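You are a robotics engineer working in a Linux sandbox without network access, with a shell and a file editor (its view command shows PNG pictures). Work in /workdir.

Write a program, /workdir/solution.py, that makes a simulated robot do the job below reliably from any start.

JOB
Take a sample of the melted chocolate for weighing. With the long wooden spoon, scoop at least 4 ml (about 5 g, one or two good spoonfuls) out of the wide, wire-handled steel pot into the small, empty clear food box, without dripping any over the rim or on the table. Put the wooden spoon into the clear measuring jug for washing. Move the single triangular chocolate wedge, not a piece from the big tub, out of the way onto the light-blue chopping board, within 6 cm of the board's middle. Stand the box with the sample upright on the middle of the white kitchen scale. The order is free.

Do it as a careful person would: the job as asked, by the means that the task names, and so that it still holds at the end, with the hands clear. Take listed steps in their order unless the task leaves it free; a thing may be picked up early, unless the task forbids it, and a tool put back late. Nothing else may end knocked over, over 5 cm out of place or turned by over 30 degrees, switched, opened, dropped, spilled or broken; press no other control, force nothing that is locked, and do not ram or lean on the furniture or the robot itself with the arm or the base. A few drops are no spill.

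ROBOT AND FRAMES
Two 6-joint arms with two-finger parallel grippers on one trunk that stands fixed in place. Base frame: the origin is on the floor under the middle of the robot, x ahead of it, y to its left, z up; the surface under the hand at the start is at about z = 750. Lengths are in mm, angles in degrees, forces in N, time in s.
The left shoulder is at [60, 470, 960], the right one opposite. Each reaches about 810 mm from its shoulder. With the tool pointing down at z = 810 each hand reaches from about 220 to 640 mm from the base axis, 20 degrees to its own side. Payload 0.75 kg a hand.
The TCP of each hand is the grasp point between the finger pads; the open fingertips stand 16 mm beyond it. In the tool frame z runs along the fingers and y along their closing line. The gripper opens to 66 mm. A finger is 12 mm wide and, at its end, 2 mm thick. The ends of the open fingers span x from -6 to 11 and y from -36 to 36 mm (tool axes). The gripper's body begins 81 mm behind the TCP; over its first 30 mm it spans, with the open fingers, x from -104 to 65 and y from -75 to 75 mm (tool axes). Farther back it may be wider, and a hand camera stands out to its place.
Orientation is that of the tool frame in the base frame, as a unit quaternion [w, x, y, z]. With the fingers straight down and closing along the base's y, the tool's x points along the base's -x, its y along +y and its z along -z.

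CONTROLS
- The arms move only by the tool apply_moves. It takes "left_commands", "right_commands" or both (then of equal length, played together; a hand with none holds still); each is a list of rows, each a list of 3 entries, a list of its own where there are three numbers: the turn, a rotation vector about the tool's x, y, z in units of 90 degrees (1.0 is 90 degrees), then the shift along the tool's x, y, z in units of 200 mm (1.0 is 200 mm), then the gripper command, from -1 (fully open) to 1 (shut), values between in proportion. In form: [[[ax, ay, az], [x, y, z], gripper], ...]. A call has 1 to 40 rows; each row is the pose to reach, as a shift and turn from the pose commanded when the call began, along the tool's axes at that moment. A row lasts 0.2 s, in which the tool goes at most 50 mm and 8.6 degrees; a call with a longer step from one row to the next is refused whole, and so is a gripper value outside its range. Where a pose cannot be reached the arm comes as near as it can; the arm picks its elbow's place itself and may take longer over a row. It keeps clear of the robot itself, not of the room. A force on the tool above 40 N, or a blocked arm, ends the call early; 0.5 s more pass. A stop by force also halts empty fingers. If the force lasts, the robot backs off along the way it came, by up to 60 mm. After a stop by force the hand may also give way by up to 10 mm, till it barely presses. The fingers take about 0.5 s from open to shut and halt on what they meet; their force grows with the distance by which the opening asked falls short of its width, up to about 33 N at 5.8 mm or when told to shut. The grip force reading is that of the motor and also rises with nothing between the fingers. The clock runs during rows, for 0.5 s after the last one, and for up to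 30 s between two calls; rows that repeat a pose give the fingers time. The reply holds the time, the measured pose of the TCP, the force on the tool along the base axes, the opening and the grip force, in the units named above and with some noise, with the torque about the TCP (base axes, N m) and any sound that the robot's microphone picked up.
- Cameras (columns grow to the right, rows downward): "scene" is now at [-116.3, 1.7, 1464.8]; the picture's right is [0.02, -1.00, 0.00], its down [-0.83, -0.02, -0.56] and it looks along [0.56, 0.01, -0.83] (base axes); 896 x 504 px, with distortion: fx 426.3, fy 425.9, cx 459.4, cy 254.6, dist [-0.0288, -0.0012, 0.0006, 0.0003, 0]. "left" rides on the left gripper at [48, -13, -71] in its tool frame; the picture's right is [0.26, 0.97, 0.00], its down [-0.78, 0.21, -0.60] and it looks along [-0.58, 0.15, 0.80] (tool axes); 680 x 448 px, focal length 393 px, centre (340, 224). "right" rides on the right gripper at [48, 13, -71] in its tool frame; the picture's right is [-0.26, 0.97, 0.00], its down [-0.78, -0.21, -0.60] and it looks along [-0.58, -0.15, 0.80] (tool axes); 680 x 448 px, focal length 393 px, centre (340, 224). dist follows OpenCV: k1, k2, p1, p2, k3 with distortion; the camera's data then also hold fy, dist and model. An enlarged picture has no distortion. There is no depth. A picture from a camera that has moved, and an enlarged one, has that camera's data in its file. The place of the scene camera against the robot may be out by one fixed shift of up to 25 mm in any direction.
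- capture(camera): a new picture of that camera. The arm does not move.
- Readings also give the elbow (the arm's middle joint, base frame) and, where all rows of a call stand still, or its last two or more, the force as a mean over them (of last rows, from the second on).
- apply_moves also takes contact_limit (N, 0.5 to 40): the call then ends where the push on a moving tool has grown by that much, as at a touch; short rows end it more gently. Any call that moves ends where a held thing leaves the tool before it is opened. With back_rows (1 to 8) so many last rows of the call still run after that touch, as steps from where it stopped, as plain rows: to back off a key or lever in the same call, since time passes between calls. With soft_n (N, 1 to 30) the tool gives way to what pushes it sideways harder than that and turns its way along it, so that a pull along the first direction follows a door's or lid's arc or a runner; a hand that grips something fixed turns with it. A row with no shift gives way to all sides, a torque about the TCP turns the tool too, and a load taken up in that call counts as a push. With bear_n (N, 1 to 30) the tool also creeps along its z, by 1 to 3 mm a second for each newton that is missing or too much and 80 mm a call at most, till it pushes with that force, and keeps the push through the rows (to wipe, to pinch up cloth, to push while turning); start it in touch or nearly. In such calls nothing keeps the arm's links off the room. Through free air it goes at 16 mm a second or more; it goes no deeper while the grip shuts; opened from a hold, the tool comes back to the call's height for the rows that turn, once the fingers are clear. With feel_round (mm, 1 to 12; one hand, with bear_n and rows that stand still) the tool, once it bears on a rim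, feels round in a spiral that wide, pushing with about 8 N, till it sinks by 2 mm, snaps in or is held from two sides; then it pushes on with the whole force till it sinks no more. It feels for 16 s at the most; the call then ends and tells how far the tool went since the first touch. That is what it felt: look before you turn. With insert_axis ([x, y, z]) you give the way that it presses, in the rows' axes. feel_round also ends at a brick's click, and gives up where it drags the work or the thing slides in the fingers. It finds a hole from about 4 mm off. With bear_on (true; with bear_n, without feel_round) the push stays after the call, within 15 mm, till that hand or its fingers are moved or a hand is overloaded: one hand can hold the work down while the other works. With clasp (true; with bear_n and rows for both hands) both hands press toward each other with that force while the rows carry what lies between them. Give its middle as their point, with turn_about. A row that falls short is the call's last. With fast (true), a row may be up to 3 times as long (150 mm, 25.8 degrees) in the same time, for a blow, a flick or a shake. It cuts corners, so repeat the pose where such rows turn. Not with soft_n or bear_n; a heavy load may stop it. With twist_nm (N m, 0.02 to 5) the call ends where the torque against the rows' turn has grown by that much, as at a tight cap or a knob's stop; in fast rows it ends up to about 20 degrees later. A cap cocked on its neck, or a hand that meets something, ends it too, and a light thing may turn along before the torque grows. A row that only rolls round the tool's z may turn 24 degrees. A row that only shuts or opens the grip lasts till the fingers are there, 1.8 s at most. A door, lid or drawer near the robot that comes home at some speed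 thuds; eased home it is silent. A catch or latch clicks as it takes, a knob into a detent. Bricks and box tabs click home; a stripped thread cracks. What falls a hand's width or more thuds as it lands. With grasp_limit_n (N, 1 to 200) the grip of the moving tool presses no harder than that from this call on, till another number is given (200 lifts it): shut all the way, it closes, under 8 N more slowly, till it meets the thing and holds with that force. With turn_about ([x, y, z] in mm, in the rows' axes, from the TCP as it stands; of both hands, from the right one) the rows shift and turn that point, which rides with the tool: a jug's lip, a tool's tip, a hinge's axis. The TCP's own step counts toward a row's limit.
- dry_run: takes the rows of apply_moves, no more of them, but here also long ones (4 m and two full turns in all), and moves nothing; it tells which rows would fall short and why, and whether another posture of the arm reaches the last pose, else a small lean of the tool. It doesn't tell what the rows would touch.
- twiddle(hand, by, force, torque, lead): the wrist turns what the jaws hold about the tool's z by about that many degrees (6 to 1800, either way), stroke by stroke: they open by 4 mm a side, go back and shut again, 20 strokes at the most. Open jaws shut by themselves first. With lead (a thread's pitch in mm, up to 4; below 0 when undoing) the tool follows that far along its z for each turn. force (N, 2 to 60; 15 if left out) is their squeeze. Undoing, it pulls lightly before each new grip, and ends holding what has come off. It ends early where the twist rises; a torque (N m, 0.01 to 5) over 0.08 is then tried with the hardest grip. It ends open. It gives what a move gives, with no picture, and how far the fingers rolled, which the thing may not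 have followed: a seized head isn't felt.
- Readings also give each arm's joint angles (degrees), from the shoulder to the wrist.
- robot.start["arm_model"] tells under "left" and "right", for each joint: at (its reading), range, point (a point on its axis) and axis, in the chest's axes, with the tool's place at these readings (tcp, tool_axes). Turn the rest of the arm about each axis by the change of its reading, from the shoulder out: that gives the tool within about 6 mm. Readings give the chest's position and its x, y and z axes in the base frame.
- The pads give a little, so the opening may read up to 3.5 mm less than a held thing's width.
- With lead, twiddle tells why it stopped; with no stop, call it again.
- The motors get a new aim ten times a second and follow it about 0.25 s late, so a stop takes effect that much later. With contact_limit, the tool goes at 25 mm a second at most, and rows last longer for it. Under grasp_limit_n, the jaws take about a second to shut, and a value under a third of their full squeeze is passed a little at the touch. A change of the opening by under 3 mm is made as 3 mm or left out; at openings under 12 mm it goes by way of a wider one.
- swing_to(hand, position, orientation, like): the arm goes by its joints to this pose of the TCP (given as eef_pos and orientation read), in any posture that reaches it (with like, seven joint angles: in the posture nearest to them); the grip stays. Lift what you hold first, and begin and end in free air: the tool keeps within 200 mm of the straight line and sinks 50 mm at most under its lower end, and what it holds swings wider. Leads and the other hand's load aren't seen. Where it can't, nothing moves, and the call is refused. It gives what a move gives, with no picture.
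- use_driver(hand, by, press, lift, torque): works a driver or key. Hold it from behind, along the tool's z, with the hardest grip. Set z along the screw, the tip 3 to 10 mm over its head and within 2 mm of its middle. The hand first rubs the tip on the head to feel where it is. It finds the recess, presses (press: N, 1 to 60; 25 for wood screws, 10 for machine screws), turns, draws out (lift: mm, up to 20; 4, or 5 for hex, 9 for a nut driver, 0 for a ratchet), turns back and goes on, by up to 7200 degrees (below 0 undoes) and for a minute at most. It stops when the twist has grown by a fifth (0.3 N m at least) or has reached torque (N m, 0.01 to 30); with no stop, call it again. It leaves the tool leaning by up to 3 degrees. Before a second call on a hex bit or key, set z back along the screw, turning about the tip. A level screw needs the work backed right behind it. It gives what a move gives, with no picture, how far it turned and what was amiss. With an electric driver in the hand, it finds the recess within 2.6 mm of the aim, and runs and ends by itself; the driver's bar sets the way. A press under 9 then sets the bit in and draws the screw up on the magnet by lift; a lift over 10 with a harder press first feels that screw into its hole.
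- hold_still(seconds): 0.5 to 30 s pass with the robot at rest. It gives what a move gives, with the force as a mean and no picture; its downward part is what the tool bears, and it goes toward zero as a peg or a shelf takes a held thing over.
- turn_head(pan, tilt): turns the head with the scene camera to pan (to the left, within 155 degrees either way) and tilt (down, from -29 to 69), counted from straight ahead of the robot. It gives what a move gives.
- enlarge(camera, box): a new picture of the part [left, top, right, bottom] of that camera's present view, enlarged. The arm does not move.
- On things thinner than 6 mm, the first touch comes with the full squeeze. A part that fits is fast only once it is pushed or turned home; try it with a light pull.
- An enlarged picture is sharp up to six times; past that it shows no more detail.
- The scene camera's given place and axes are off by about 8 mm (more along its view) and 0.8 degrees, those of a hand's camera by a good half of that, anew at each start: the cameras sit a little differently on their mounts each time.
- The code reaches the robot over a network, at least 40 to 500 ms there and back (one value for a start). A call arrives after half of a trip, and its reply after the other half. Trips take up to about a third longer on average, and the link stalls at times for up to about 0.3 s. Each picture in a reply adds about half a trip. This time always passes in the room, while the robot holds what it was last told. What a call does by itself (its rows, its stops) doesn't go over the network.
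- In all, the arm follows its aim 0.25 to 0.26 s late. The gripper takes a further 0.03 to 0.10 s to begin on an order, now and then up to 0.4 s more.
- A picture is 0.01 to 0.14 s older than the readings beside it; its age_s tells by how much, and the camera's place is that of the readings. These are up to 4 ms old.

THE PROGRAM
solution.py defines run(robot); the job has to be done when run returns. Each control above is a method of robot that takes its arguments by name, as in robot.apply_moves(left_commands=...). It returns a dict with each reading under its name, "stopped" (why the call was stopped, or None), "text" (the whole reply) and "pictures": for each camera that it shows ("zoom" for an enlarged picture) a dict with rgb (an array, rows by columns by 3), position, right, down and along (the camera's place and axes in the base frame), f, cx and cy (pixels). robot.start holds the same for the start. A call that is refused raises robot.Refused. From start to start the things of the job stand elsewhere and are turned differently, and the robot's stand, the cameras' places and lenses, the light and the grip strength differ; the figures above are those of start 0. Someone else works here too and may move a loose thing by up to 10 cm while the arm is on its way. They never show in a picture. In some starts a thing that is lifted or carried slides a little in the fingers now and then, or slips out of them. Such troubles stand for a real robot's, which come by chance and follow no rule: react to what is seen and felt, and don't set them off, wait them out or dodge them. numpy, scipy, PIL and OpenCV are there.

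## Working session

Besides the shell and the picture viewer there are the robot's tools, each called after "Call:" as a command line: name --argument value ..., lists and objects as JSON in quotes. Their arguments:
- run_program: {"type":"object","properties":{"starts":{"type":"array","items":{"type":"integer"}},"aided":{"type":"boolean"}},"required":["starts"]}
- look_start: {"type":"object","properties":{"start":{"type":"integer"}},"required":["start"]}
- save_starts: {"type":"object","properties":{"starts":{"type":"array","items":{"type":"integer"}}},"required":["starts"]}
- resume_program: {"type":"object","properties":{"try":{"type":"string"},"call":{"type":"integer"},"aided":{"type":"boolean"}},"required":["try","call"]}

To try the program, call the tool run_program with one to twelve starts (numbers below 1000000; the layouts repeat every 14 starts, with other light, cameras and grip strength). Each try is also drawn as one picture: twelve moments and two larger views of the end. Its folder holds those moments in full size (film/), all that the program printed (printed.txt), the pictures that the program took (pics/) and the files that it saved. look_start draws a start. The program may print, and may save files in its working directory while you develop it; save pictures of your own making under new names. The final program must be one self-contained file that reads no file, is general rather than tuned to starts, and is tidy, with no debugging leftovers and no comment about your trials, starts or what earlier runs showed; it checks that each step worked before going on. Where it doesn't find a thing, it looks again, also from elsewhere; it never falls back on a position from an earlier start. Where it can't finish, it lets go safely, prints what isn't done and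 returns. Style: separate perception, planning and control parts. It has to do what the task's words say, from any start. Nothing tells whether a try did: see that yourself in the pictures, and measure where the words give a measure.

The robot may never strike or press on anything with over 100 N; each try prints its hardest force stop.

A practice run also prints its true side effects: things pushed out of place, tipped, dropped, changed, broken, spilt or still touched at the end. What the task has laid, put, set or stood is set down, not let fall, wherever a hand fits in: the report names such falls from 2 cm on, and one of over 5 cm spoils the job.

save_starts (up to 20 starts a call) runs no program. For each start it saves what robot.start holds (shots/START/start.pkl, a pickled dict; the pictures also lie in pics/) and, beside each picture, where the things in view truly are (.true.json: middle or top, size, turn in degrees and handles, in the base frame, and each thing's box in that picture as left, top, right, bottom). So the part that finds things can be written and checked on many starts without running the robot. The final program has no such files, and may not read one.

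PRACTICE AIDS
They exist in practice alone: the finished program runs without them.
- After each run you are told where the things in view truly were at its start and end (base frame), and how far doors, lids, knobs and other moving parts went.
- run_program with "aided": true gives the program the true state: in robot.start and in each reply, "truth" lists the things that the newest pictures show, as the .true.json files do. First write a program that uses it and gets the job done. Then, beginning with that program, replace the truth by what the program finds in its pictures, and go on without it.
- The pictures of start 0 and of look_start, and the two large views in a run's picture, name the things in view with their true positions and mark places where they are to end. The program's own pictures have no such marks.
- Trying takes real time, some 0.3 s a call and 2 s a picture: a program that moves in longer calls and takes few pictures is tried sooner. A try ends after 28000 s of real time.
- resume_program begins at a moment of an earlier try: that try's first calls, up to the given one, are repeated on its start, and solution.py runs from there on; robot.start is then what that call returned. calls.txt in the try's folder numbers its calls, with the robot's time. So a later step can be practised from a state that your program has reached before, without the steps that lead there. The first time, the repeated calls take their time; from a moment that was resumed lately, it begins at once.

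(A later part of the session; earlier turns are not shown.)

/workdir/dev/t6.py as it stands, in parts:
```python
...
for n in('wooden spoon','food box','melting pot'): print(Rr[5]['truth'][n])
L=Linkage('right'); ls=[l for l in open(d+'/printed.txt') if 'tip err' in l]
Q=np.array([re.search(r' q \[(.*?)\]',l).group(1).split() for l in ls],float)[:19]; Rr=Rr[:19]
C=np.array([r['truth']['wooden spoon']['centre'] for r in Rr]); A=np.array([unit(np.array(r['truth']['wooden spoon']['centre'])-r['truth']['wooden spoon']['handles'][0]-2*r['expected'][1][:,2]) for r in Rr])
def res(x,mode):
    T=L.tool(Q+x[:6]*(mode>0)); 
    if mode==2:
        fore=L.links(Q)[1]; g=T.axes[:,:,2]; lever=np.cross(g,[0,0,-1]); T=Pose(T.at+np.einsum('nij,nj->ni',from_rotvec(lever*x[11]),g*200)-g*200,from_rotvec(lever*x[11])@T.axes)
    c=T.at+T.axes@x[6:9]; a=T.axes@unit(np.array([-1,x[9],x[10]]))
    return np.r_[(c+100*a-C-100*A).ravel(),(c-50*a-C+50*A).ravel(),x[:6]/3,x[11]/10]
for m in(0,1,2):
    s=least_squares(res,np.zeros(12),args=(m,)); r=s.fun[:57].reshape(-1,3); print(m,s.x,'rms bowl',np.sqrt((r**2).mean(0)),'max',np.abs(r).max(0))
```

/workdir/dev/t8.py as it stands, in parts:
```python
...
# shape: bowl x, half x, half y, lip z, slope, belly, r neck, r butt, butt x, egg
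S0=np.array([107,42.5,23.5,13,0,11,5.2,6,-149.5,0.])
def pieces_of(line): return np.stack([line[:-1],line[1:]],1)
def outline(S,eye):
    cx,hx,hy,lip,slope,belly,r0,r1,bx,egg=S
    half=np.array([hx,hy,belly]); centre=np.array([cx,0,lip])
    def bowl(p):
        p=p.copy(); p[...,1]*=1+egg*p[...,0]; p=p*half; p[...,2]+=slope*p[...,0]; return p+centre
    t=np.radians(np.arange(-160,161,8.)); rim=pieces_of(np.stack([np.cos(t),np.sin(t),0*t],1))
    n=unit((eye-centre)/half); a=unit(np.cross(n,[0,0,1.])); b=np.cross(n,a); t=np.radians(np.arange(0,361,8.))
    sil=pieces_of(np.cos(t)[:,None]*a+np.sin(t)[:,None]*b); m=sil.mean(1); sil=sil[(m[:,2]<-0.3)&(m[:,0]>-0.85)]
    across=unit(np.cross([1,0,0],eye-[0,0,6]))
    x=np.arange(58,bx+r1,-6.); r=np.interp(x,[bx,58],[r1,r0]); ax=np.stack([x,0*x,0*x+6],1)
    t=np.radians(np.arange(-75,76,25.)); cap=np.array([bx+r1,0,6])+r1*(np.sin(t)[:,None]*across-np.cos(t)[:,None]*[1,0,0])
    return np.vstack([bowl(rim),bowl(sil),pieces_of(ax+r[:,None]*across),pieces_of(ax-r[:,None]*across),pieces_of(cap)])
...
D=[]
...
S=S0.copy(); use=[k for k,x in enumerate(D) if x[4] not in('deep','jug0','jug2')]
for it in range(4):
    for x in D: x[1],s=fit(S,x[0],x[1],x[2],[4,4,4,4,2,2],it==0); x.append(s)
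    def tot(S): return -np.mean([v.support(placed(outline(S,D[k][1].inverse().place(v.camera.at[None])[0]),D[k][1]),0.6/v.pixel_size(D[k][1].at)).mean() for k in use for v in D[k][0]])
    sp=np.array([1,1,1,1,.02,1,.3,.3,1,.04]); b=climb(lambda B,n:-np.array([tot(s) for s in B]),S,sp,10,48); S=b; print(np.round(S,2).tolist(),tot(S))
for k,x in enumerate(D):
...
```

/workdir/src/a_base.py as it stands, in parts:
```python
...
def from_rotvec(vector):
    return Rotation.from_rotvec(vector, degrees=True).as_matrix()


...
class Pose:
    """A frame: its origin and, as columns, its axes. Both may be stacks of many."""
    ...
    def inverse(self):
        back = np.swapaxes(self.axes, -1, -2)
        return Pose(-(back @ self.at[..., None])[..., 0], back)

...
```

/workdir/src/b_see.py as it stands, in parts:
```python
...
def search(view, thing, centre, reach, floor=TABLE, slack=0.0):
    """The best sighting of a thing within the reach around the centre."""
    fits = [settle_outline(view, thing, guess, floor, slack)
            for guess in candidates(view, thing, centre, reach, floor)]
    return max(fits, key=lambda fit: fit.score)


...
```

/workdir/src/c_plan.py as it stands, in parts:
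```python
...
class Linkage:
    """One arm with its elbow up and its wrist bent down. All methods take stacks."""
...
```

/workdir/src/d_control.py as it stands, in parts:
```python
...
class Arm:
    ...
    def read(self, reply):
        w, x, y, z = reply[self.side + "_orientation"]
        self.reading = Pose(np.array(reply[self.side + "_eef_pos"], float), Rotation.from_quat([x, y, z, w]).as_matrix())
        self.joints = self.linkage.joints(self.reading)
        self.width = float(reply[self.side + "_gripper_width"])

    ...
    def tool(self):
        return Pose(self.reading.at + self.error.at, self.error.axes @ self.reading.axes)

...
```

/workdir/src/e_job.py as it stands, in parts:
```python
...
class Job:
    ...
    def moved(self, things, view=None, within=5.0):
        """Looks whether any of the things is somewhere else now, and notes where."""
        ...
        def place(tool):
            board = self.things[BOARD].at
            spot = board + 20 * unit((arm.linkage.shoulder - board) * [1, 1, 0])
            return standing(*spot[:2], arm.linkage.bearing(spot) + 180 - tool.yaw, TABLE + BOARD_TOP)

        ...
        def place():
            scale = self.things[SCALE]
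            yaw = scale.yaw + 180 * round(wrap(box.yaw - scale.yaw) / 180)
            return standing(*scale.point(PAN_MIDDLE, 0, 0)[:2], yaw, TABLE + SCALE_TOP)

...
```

View /tmp/m1.png

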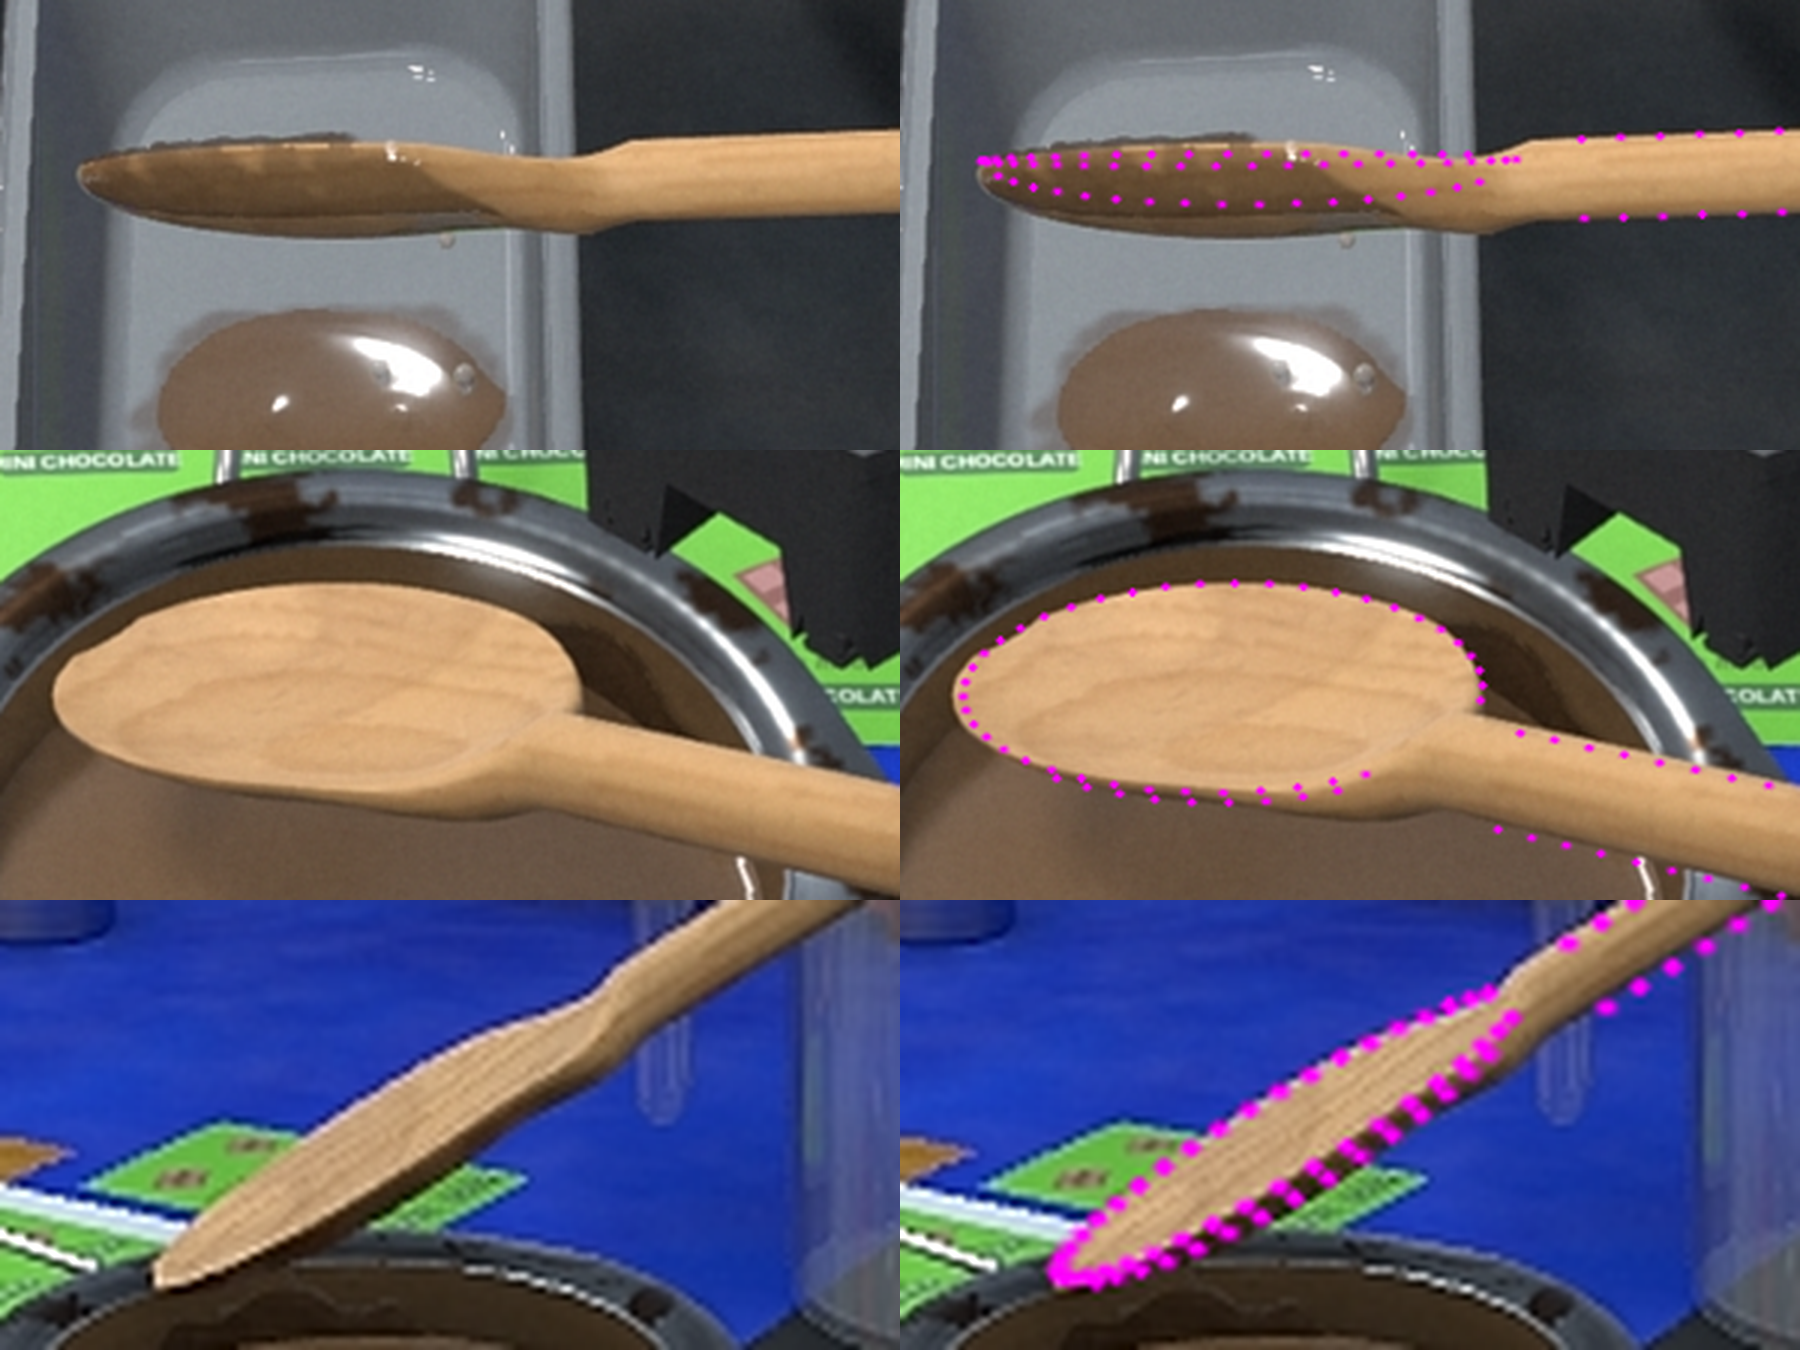

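```bash
cd /workdir; python3 - <<'E'
s=open('dev/t8.py').read()
s=s.replace("S0=np.array([107,42.5,23.5,13,0,11,5.2,6,-149.5,0.])","S0=np.array([107,42.5,23.7,11.5,0,12,5.2,6,-149.5,0.,5.5,6,0.,5.5])")
s=s.replace("cx,hx,hy,lip,slope,belly,r0,r1,bx,egg=S","cx,hx,hy,lip,slope,belly,r0,r1,bx,egg,v0,v1,curve,rm=S")
s=s.replace("p[...,2]+=slope*p[...,0]; return","p[...,2]+=slope*p[...,0]+curve*(p[...,0]/hx)**2; return")
s=s.replace("r=np.interp(x,[bx,58],[r1,r0]);","r=np.hypot(np.interp(x,[bx,-45,58],[r1,rm,r0])*across[1],np.interp(x,[bx,-45,58],[v1,rm+(v0+v1-r0-r1)/2,v0])*across[2]);")
s=s.replace("sp=np.array([1,1,1,1,.02,1,.3,.3,1,.04])","sp=np.array([1,1,1,1,.02,1,.3,.3,1,.04,.3,.3,1,.3])").replace("10,48","12,120").replace("range(4):","range(5):")
s+='''
L=Linkage('right'); ls=[l for l in open(d+'/printed.txt') if 'tip err' in l]
Q=np.array([re.search(r' q \\[(.*?)\\]',l).group(1).split() for l in ls],float)[:19]; P=[[149.5,0,6],[-149.5,0,6]]
M=np.array([x[1].place(P) for x in D[:19]]); MY=np.array([x[1].axes[:,1] for x in D[:19]])
ih=L.tool(Q[0]).inverse()@D[0][1]
def mod(x): return L.tool(Q+x[:6]).moved(x[6:9])@Pose(x[9:12],from_rotvec(x[12:15]))@ih
def res(x): m=mod(x); return np.r_[(m.place(P)-M).ravel(),(m.axes[:,:,1]-MY).ravel()*20,x[:6]/2,x[6:9]/8]
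so=least_squares(res,np.zeros(15),loss='soft_l1'); print(so.x); m=mod(so.x)
for k in range(19): print(D[k][4],(m.place(P)-M)[k].ravel(),'centre vs truth',m.place([[0,0,8]])[k,0]-Rr[k]['off']-Rr[k]['truth']['wooden spoon']['centre'],round(np.degrees(np.arccos(m.axes[k,2,2])),1),D[k][5])
'''
open('dev/t8.py','w').write(s)
E
time python3 dev/t8.py runs/016_start16
```

```text
[-4.8 -4.6  1.8] [-0.3  0.5 -0.4] 0.8273394244092737 0.3088693618774414
{'kitchen scale': 0.22, 'chopping board': 0.74, 'food box': 0.7, 'melting pot': 0.78, 'measuring jug': 0.39}
[107.19, 42.18, 23.93, 11.06, 0.03, 10.87, 5.3, 6.04, -149.88, 0.01, 5.61, 5.94, -1.41, 5.78] -0.8964275715984967
[107.25, 42.11, 24.12, 10.76, 0.03, 10.09, 5.39, 6.19, -150.14, 0.02, 5.78, 5.79, -1.7, 5.88] -0.9309504181131887
[107.22, 42.17, 24.14, 10.54, 0.02, 9.66, 5.41, 6.33, -150.3, 0.02, 5.81, 5.72, -1.78, 5.94] -0.9434117502854595
[107.09, 42.33, 24.1, 10.25, 0.02, 9.29, 5.37, 6.38, -150.54, 0.03, 5.81, 5.64, -1.65, 5.99] -0.9507832053215336
[107.06, 42.34, 24.11, 10.08, 0.02, 9.13, 5.38, 6.39, -150.67, 0.04, 5.83, 5.63, -1.68, 5.99] -0.9561547455815348
over [1.32, 0.95] tip [2.6 1.4 5.3] butt [ 6.2 -2.4 -3.6] tilt 5.1 4
pitched [1.21, 1.11] tip [1.  2.7 0.4] butt [ 5.6 -4.1 -1.2] tilt 30.6 31
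deep [0.99, 0.84] tip [3.2 2.8 3.3] butt [ 3.6 -2.8 -1.7] tilt 31.9 33
full [1.22, 1.1] tip [1.6 2.2 3.3] butt [ 5.3 -2.2 -0.8] tilt 6.8 7
pour1 [1.24, 1.1] tip [-1.5  0.   3.1] butt [ 6.3 -1.4 -2.2] tilt 3.1 5
pour2 [1.22, 0.9] tip [ 1.3 -0.4  0.7] butt [ 4.2 -1.  -0.5] tilt 30.8 27
pour3 [1.08, 0.86] tip [ 3.7 -0.5 -0. ] butt [0.2 1.  3. ] tilt 66.2 58
tipped [1.19, 1.03] tip [ 3.  -1.8 -1.7] butt [0.4 0.9 3. ] tilt 97.2 89
poured [1.18, 0.87] tip [-1.  -0.9  4. ] butt [ 4.  -0.6 -0.3] tilt 18.3 17
over [1.28, 1.01] tip [2.1 0.6 4. ] butt [ 3.6 -1.2  0.1] tilt 3.1 3
pitched [1.22, 1.12] tip [2.6 3.1 6.5] butt [ 1.8 -3.5 -1.4] tilt 31.4 32
deep [1.04, 0.92] tip [2.6 0.5 4. ] butt [ 1.7 -1.6  0.7] tilt 30.3 31
full [1.17, 1.12] tip [0.4 2.  2.7] butt [ 3.8 -2.5  1.1] tilt 4.8 4
pour1 [1.2, 0.92] tip [-0.7 -1.2  2.2] butt [ 2.8 -1.3  2. ] tilt 6.0 7
pour2 [1.28, 1.03] tip [ 1.6 -0.1  1.6] butt [1.4 0.1 3.2] tilt 31.3 27
pour3 [1.09, 0.9] tip [ 5.2  1.5 -1.1] butt [0.4 2.6 2.2] tilt 65.9 58
tipped [1.21, 1.04] tip [ 1.3 -0.4  0.6] butt [1.9 0.4 2.3] tilt 97.0 89
poured [1.16, 0.77] tip [ 0.3 -0.7  2.1] butt [ 3.  -0.5  1.1] tilt 18.1 18
jug0 [1.16, 0.96] tip [ 5.3 -0.5  3.9] butt [ 2.2 -2.6 -0.1] tilt 8.7 6
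jug1 [1.31, 1.32] tip [ 5.4 -1.8  1.9] butt [ 3.  -1.6  1.3] tilt 70.8 71
jug2 [1.04, 1.07] tip [7.1 1.1 0.8] butt [ 2.5 -2.1  0.5] tilt 64.9 65
[-0.1 -0.7  0.   2.5  2.6 -0.  10.3 -8.7 -1.  -6.2 15.7  0.3  0.6 -1.5 -2. ]
over [ 1.2 -2.2  0.3 -1.5  0.8  3. ] centre vs truth [ 4.3 -1.3  2.5] 4.2 4
pitched [-0.4 -1.1 -0.2 -2.7  3.3  1.8] centre vs truth [1.8 0.4 0.4] 31.0 31
deep [ 1.  -2.1 -1.  -0.9  3.4  2. ] centre vs truth [3.5 0.6 1.3] 32.2 33
full [  1.2   0.7 -10.3  -0.   -0.1   6.4] centre vs truth [ 4.2  0.2 -0.7] 4.7 7
pour1 [ 0.5 -1.2 -0.1 -1.3 -0.8  0.4] centre vs truth [ 2.  -1.8  0.6] 3.8 5
pour2 [-2.3  0.4  1.1 -1.1  0.1  0.8] centre vs truth [ 1.1 -0.5  1. ] 32.5 27
pour3 [-1.   0.7 -0.1 -0.4  0.1 -1.6] centre vs truth [1.3 0.6 0.6] 64.4 58
tipped [-1.4  0.8 -0.2 -0.3  0.1 -1.2] centre vs truth [ 0.8  0.  -0. ] 95.0 89
poured [-1.  -0.2 -3.2 -0.2 -1.5  0.3] centre vs truth [ 1.1 -1.6  0.4] 17.8 17
over [ 1.  -0.3  0.9  0.8 -0.   0.1] centre vs truth [ 3.8 -0.6  2.5] 4.2 3
pitched [ 1.3 -0.1  0.1 -0.7  1.2 -0.9] centre vs truth [2.5 0.3 2.2] 31.2 32
deep [ 1.7  0.1  0.8  0.1  0.9 -0.5] centre vs truth [ 3.1 -0.1  2.5] 30.1 31
full [ 0.9 -0.4  1.2  0.8 -0.1 -0.6] centre vs truth [ 3.  -0.6  2.2] 6.1 4
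pour1 [ 0.5 -1.   0.6  2.1 -0.6 -3.4] centre vs truth [ 2.4 -2.1  0.7] 7.2 7
pour2 [-0.5 -0.3  1.3  0.5 -1.  -3.7] centre vs truth [ 1.5 -0.7  1.2] 32.5 27
pour3 [-1.6  0.7  6.3  1.2 -2.1 -2.1] centre vs truth [2.6 1.3 2.6] 64.0 58
tipped [ 0.7  1.2  0.1 -0.4  0.8 -0.9] centre vs truth [1.8 1.  1. ] 94.8 89
poured [-0.3 -0.  -0.8  0.5 -0.3  0.1] centre vs truth [ 1.9 -0.7  1.3] 18.1 18
jug0 [ 0.9  1.3  1.  -0.8  0.1 -1.4] centre vs truth [ 3.6 -0.9  1.7] 5.1 6
real	1m13.389s
user	1m16.835s
sys	0m1.656s
```

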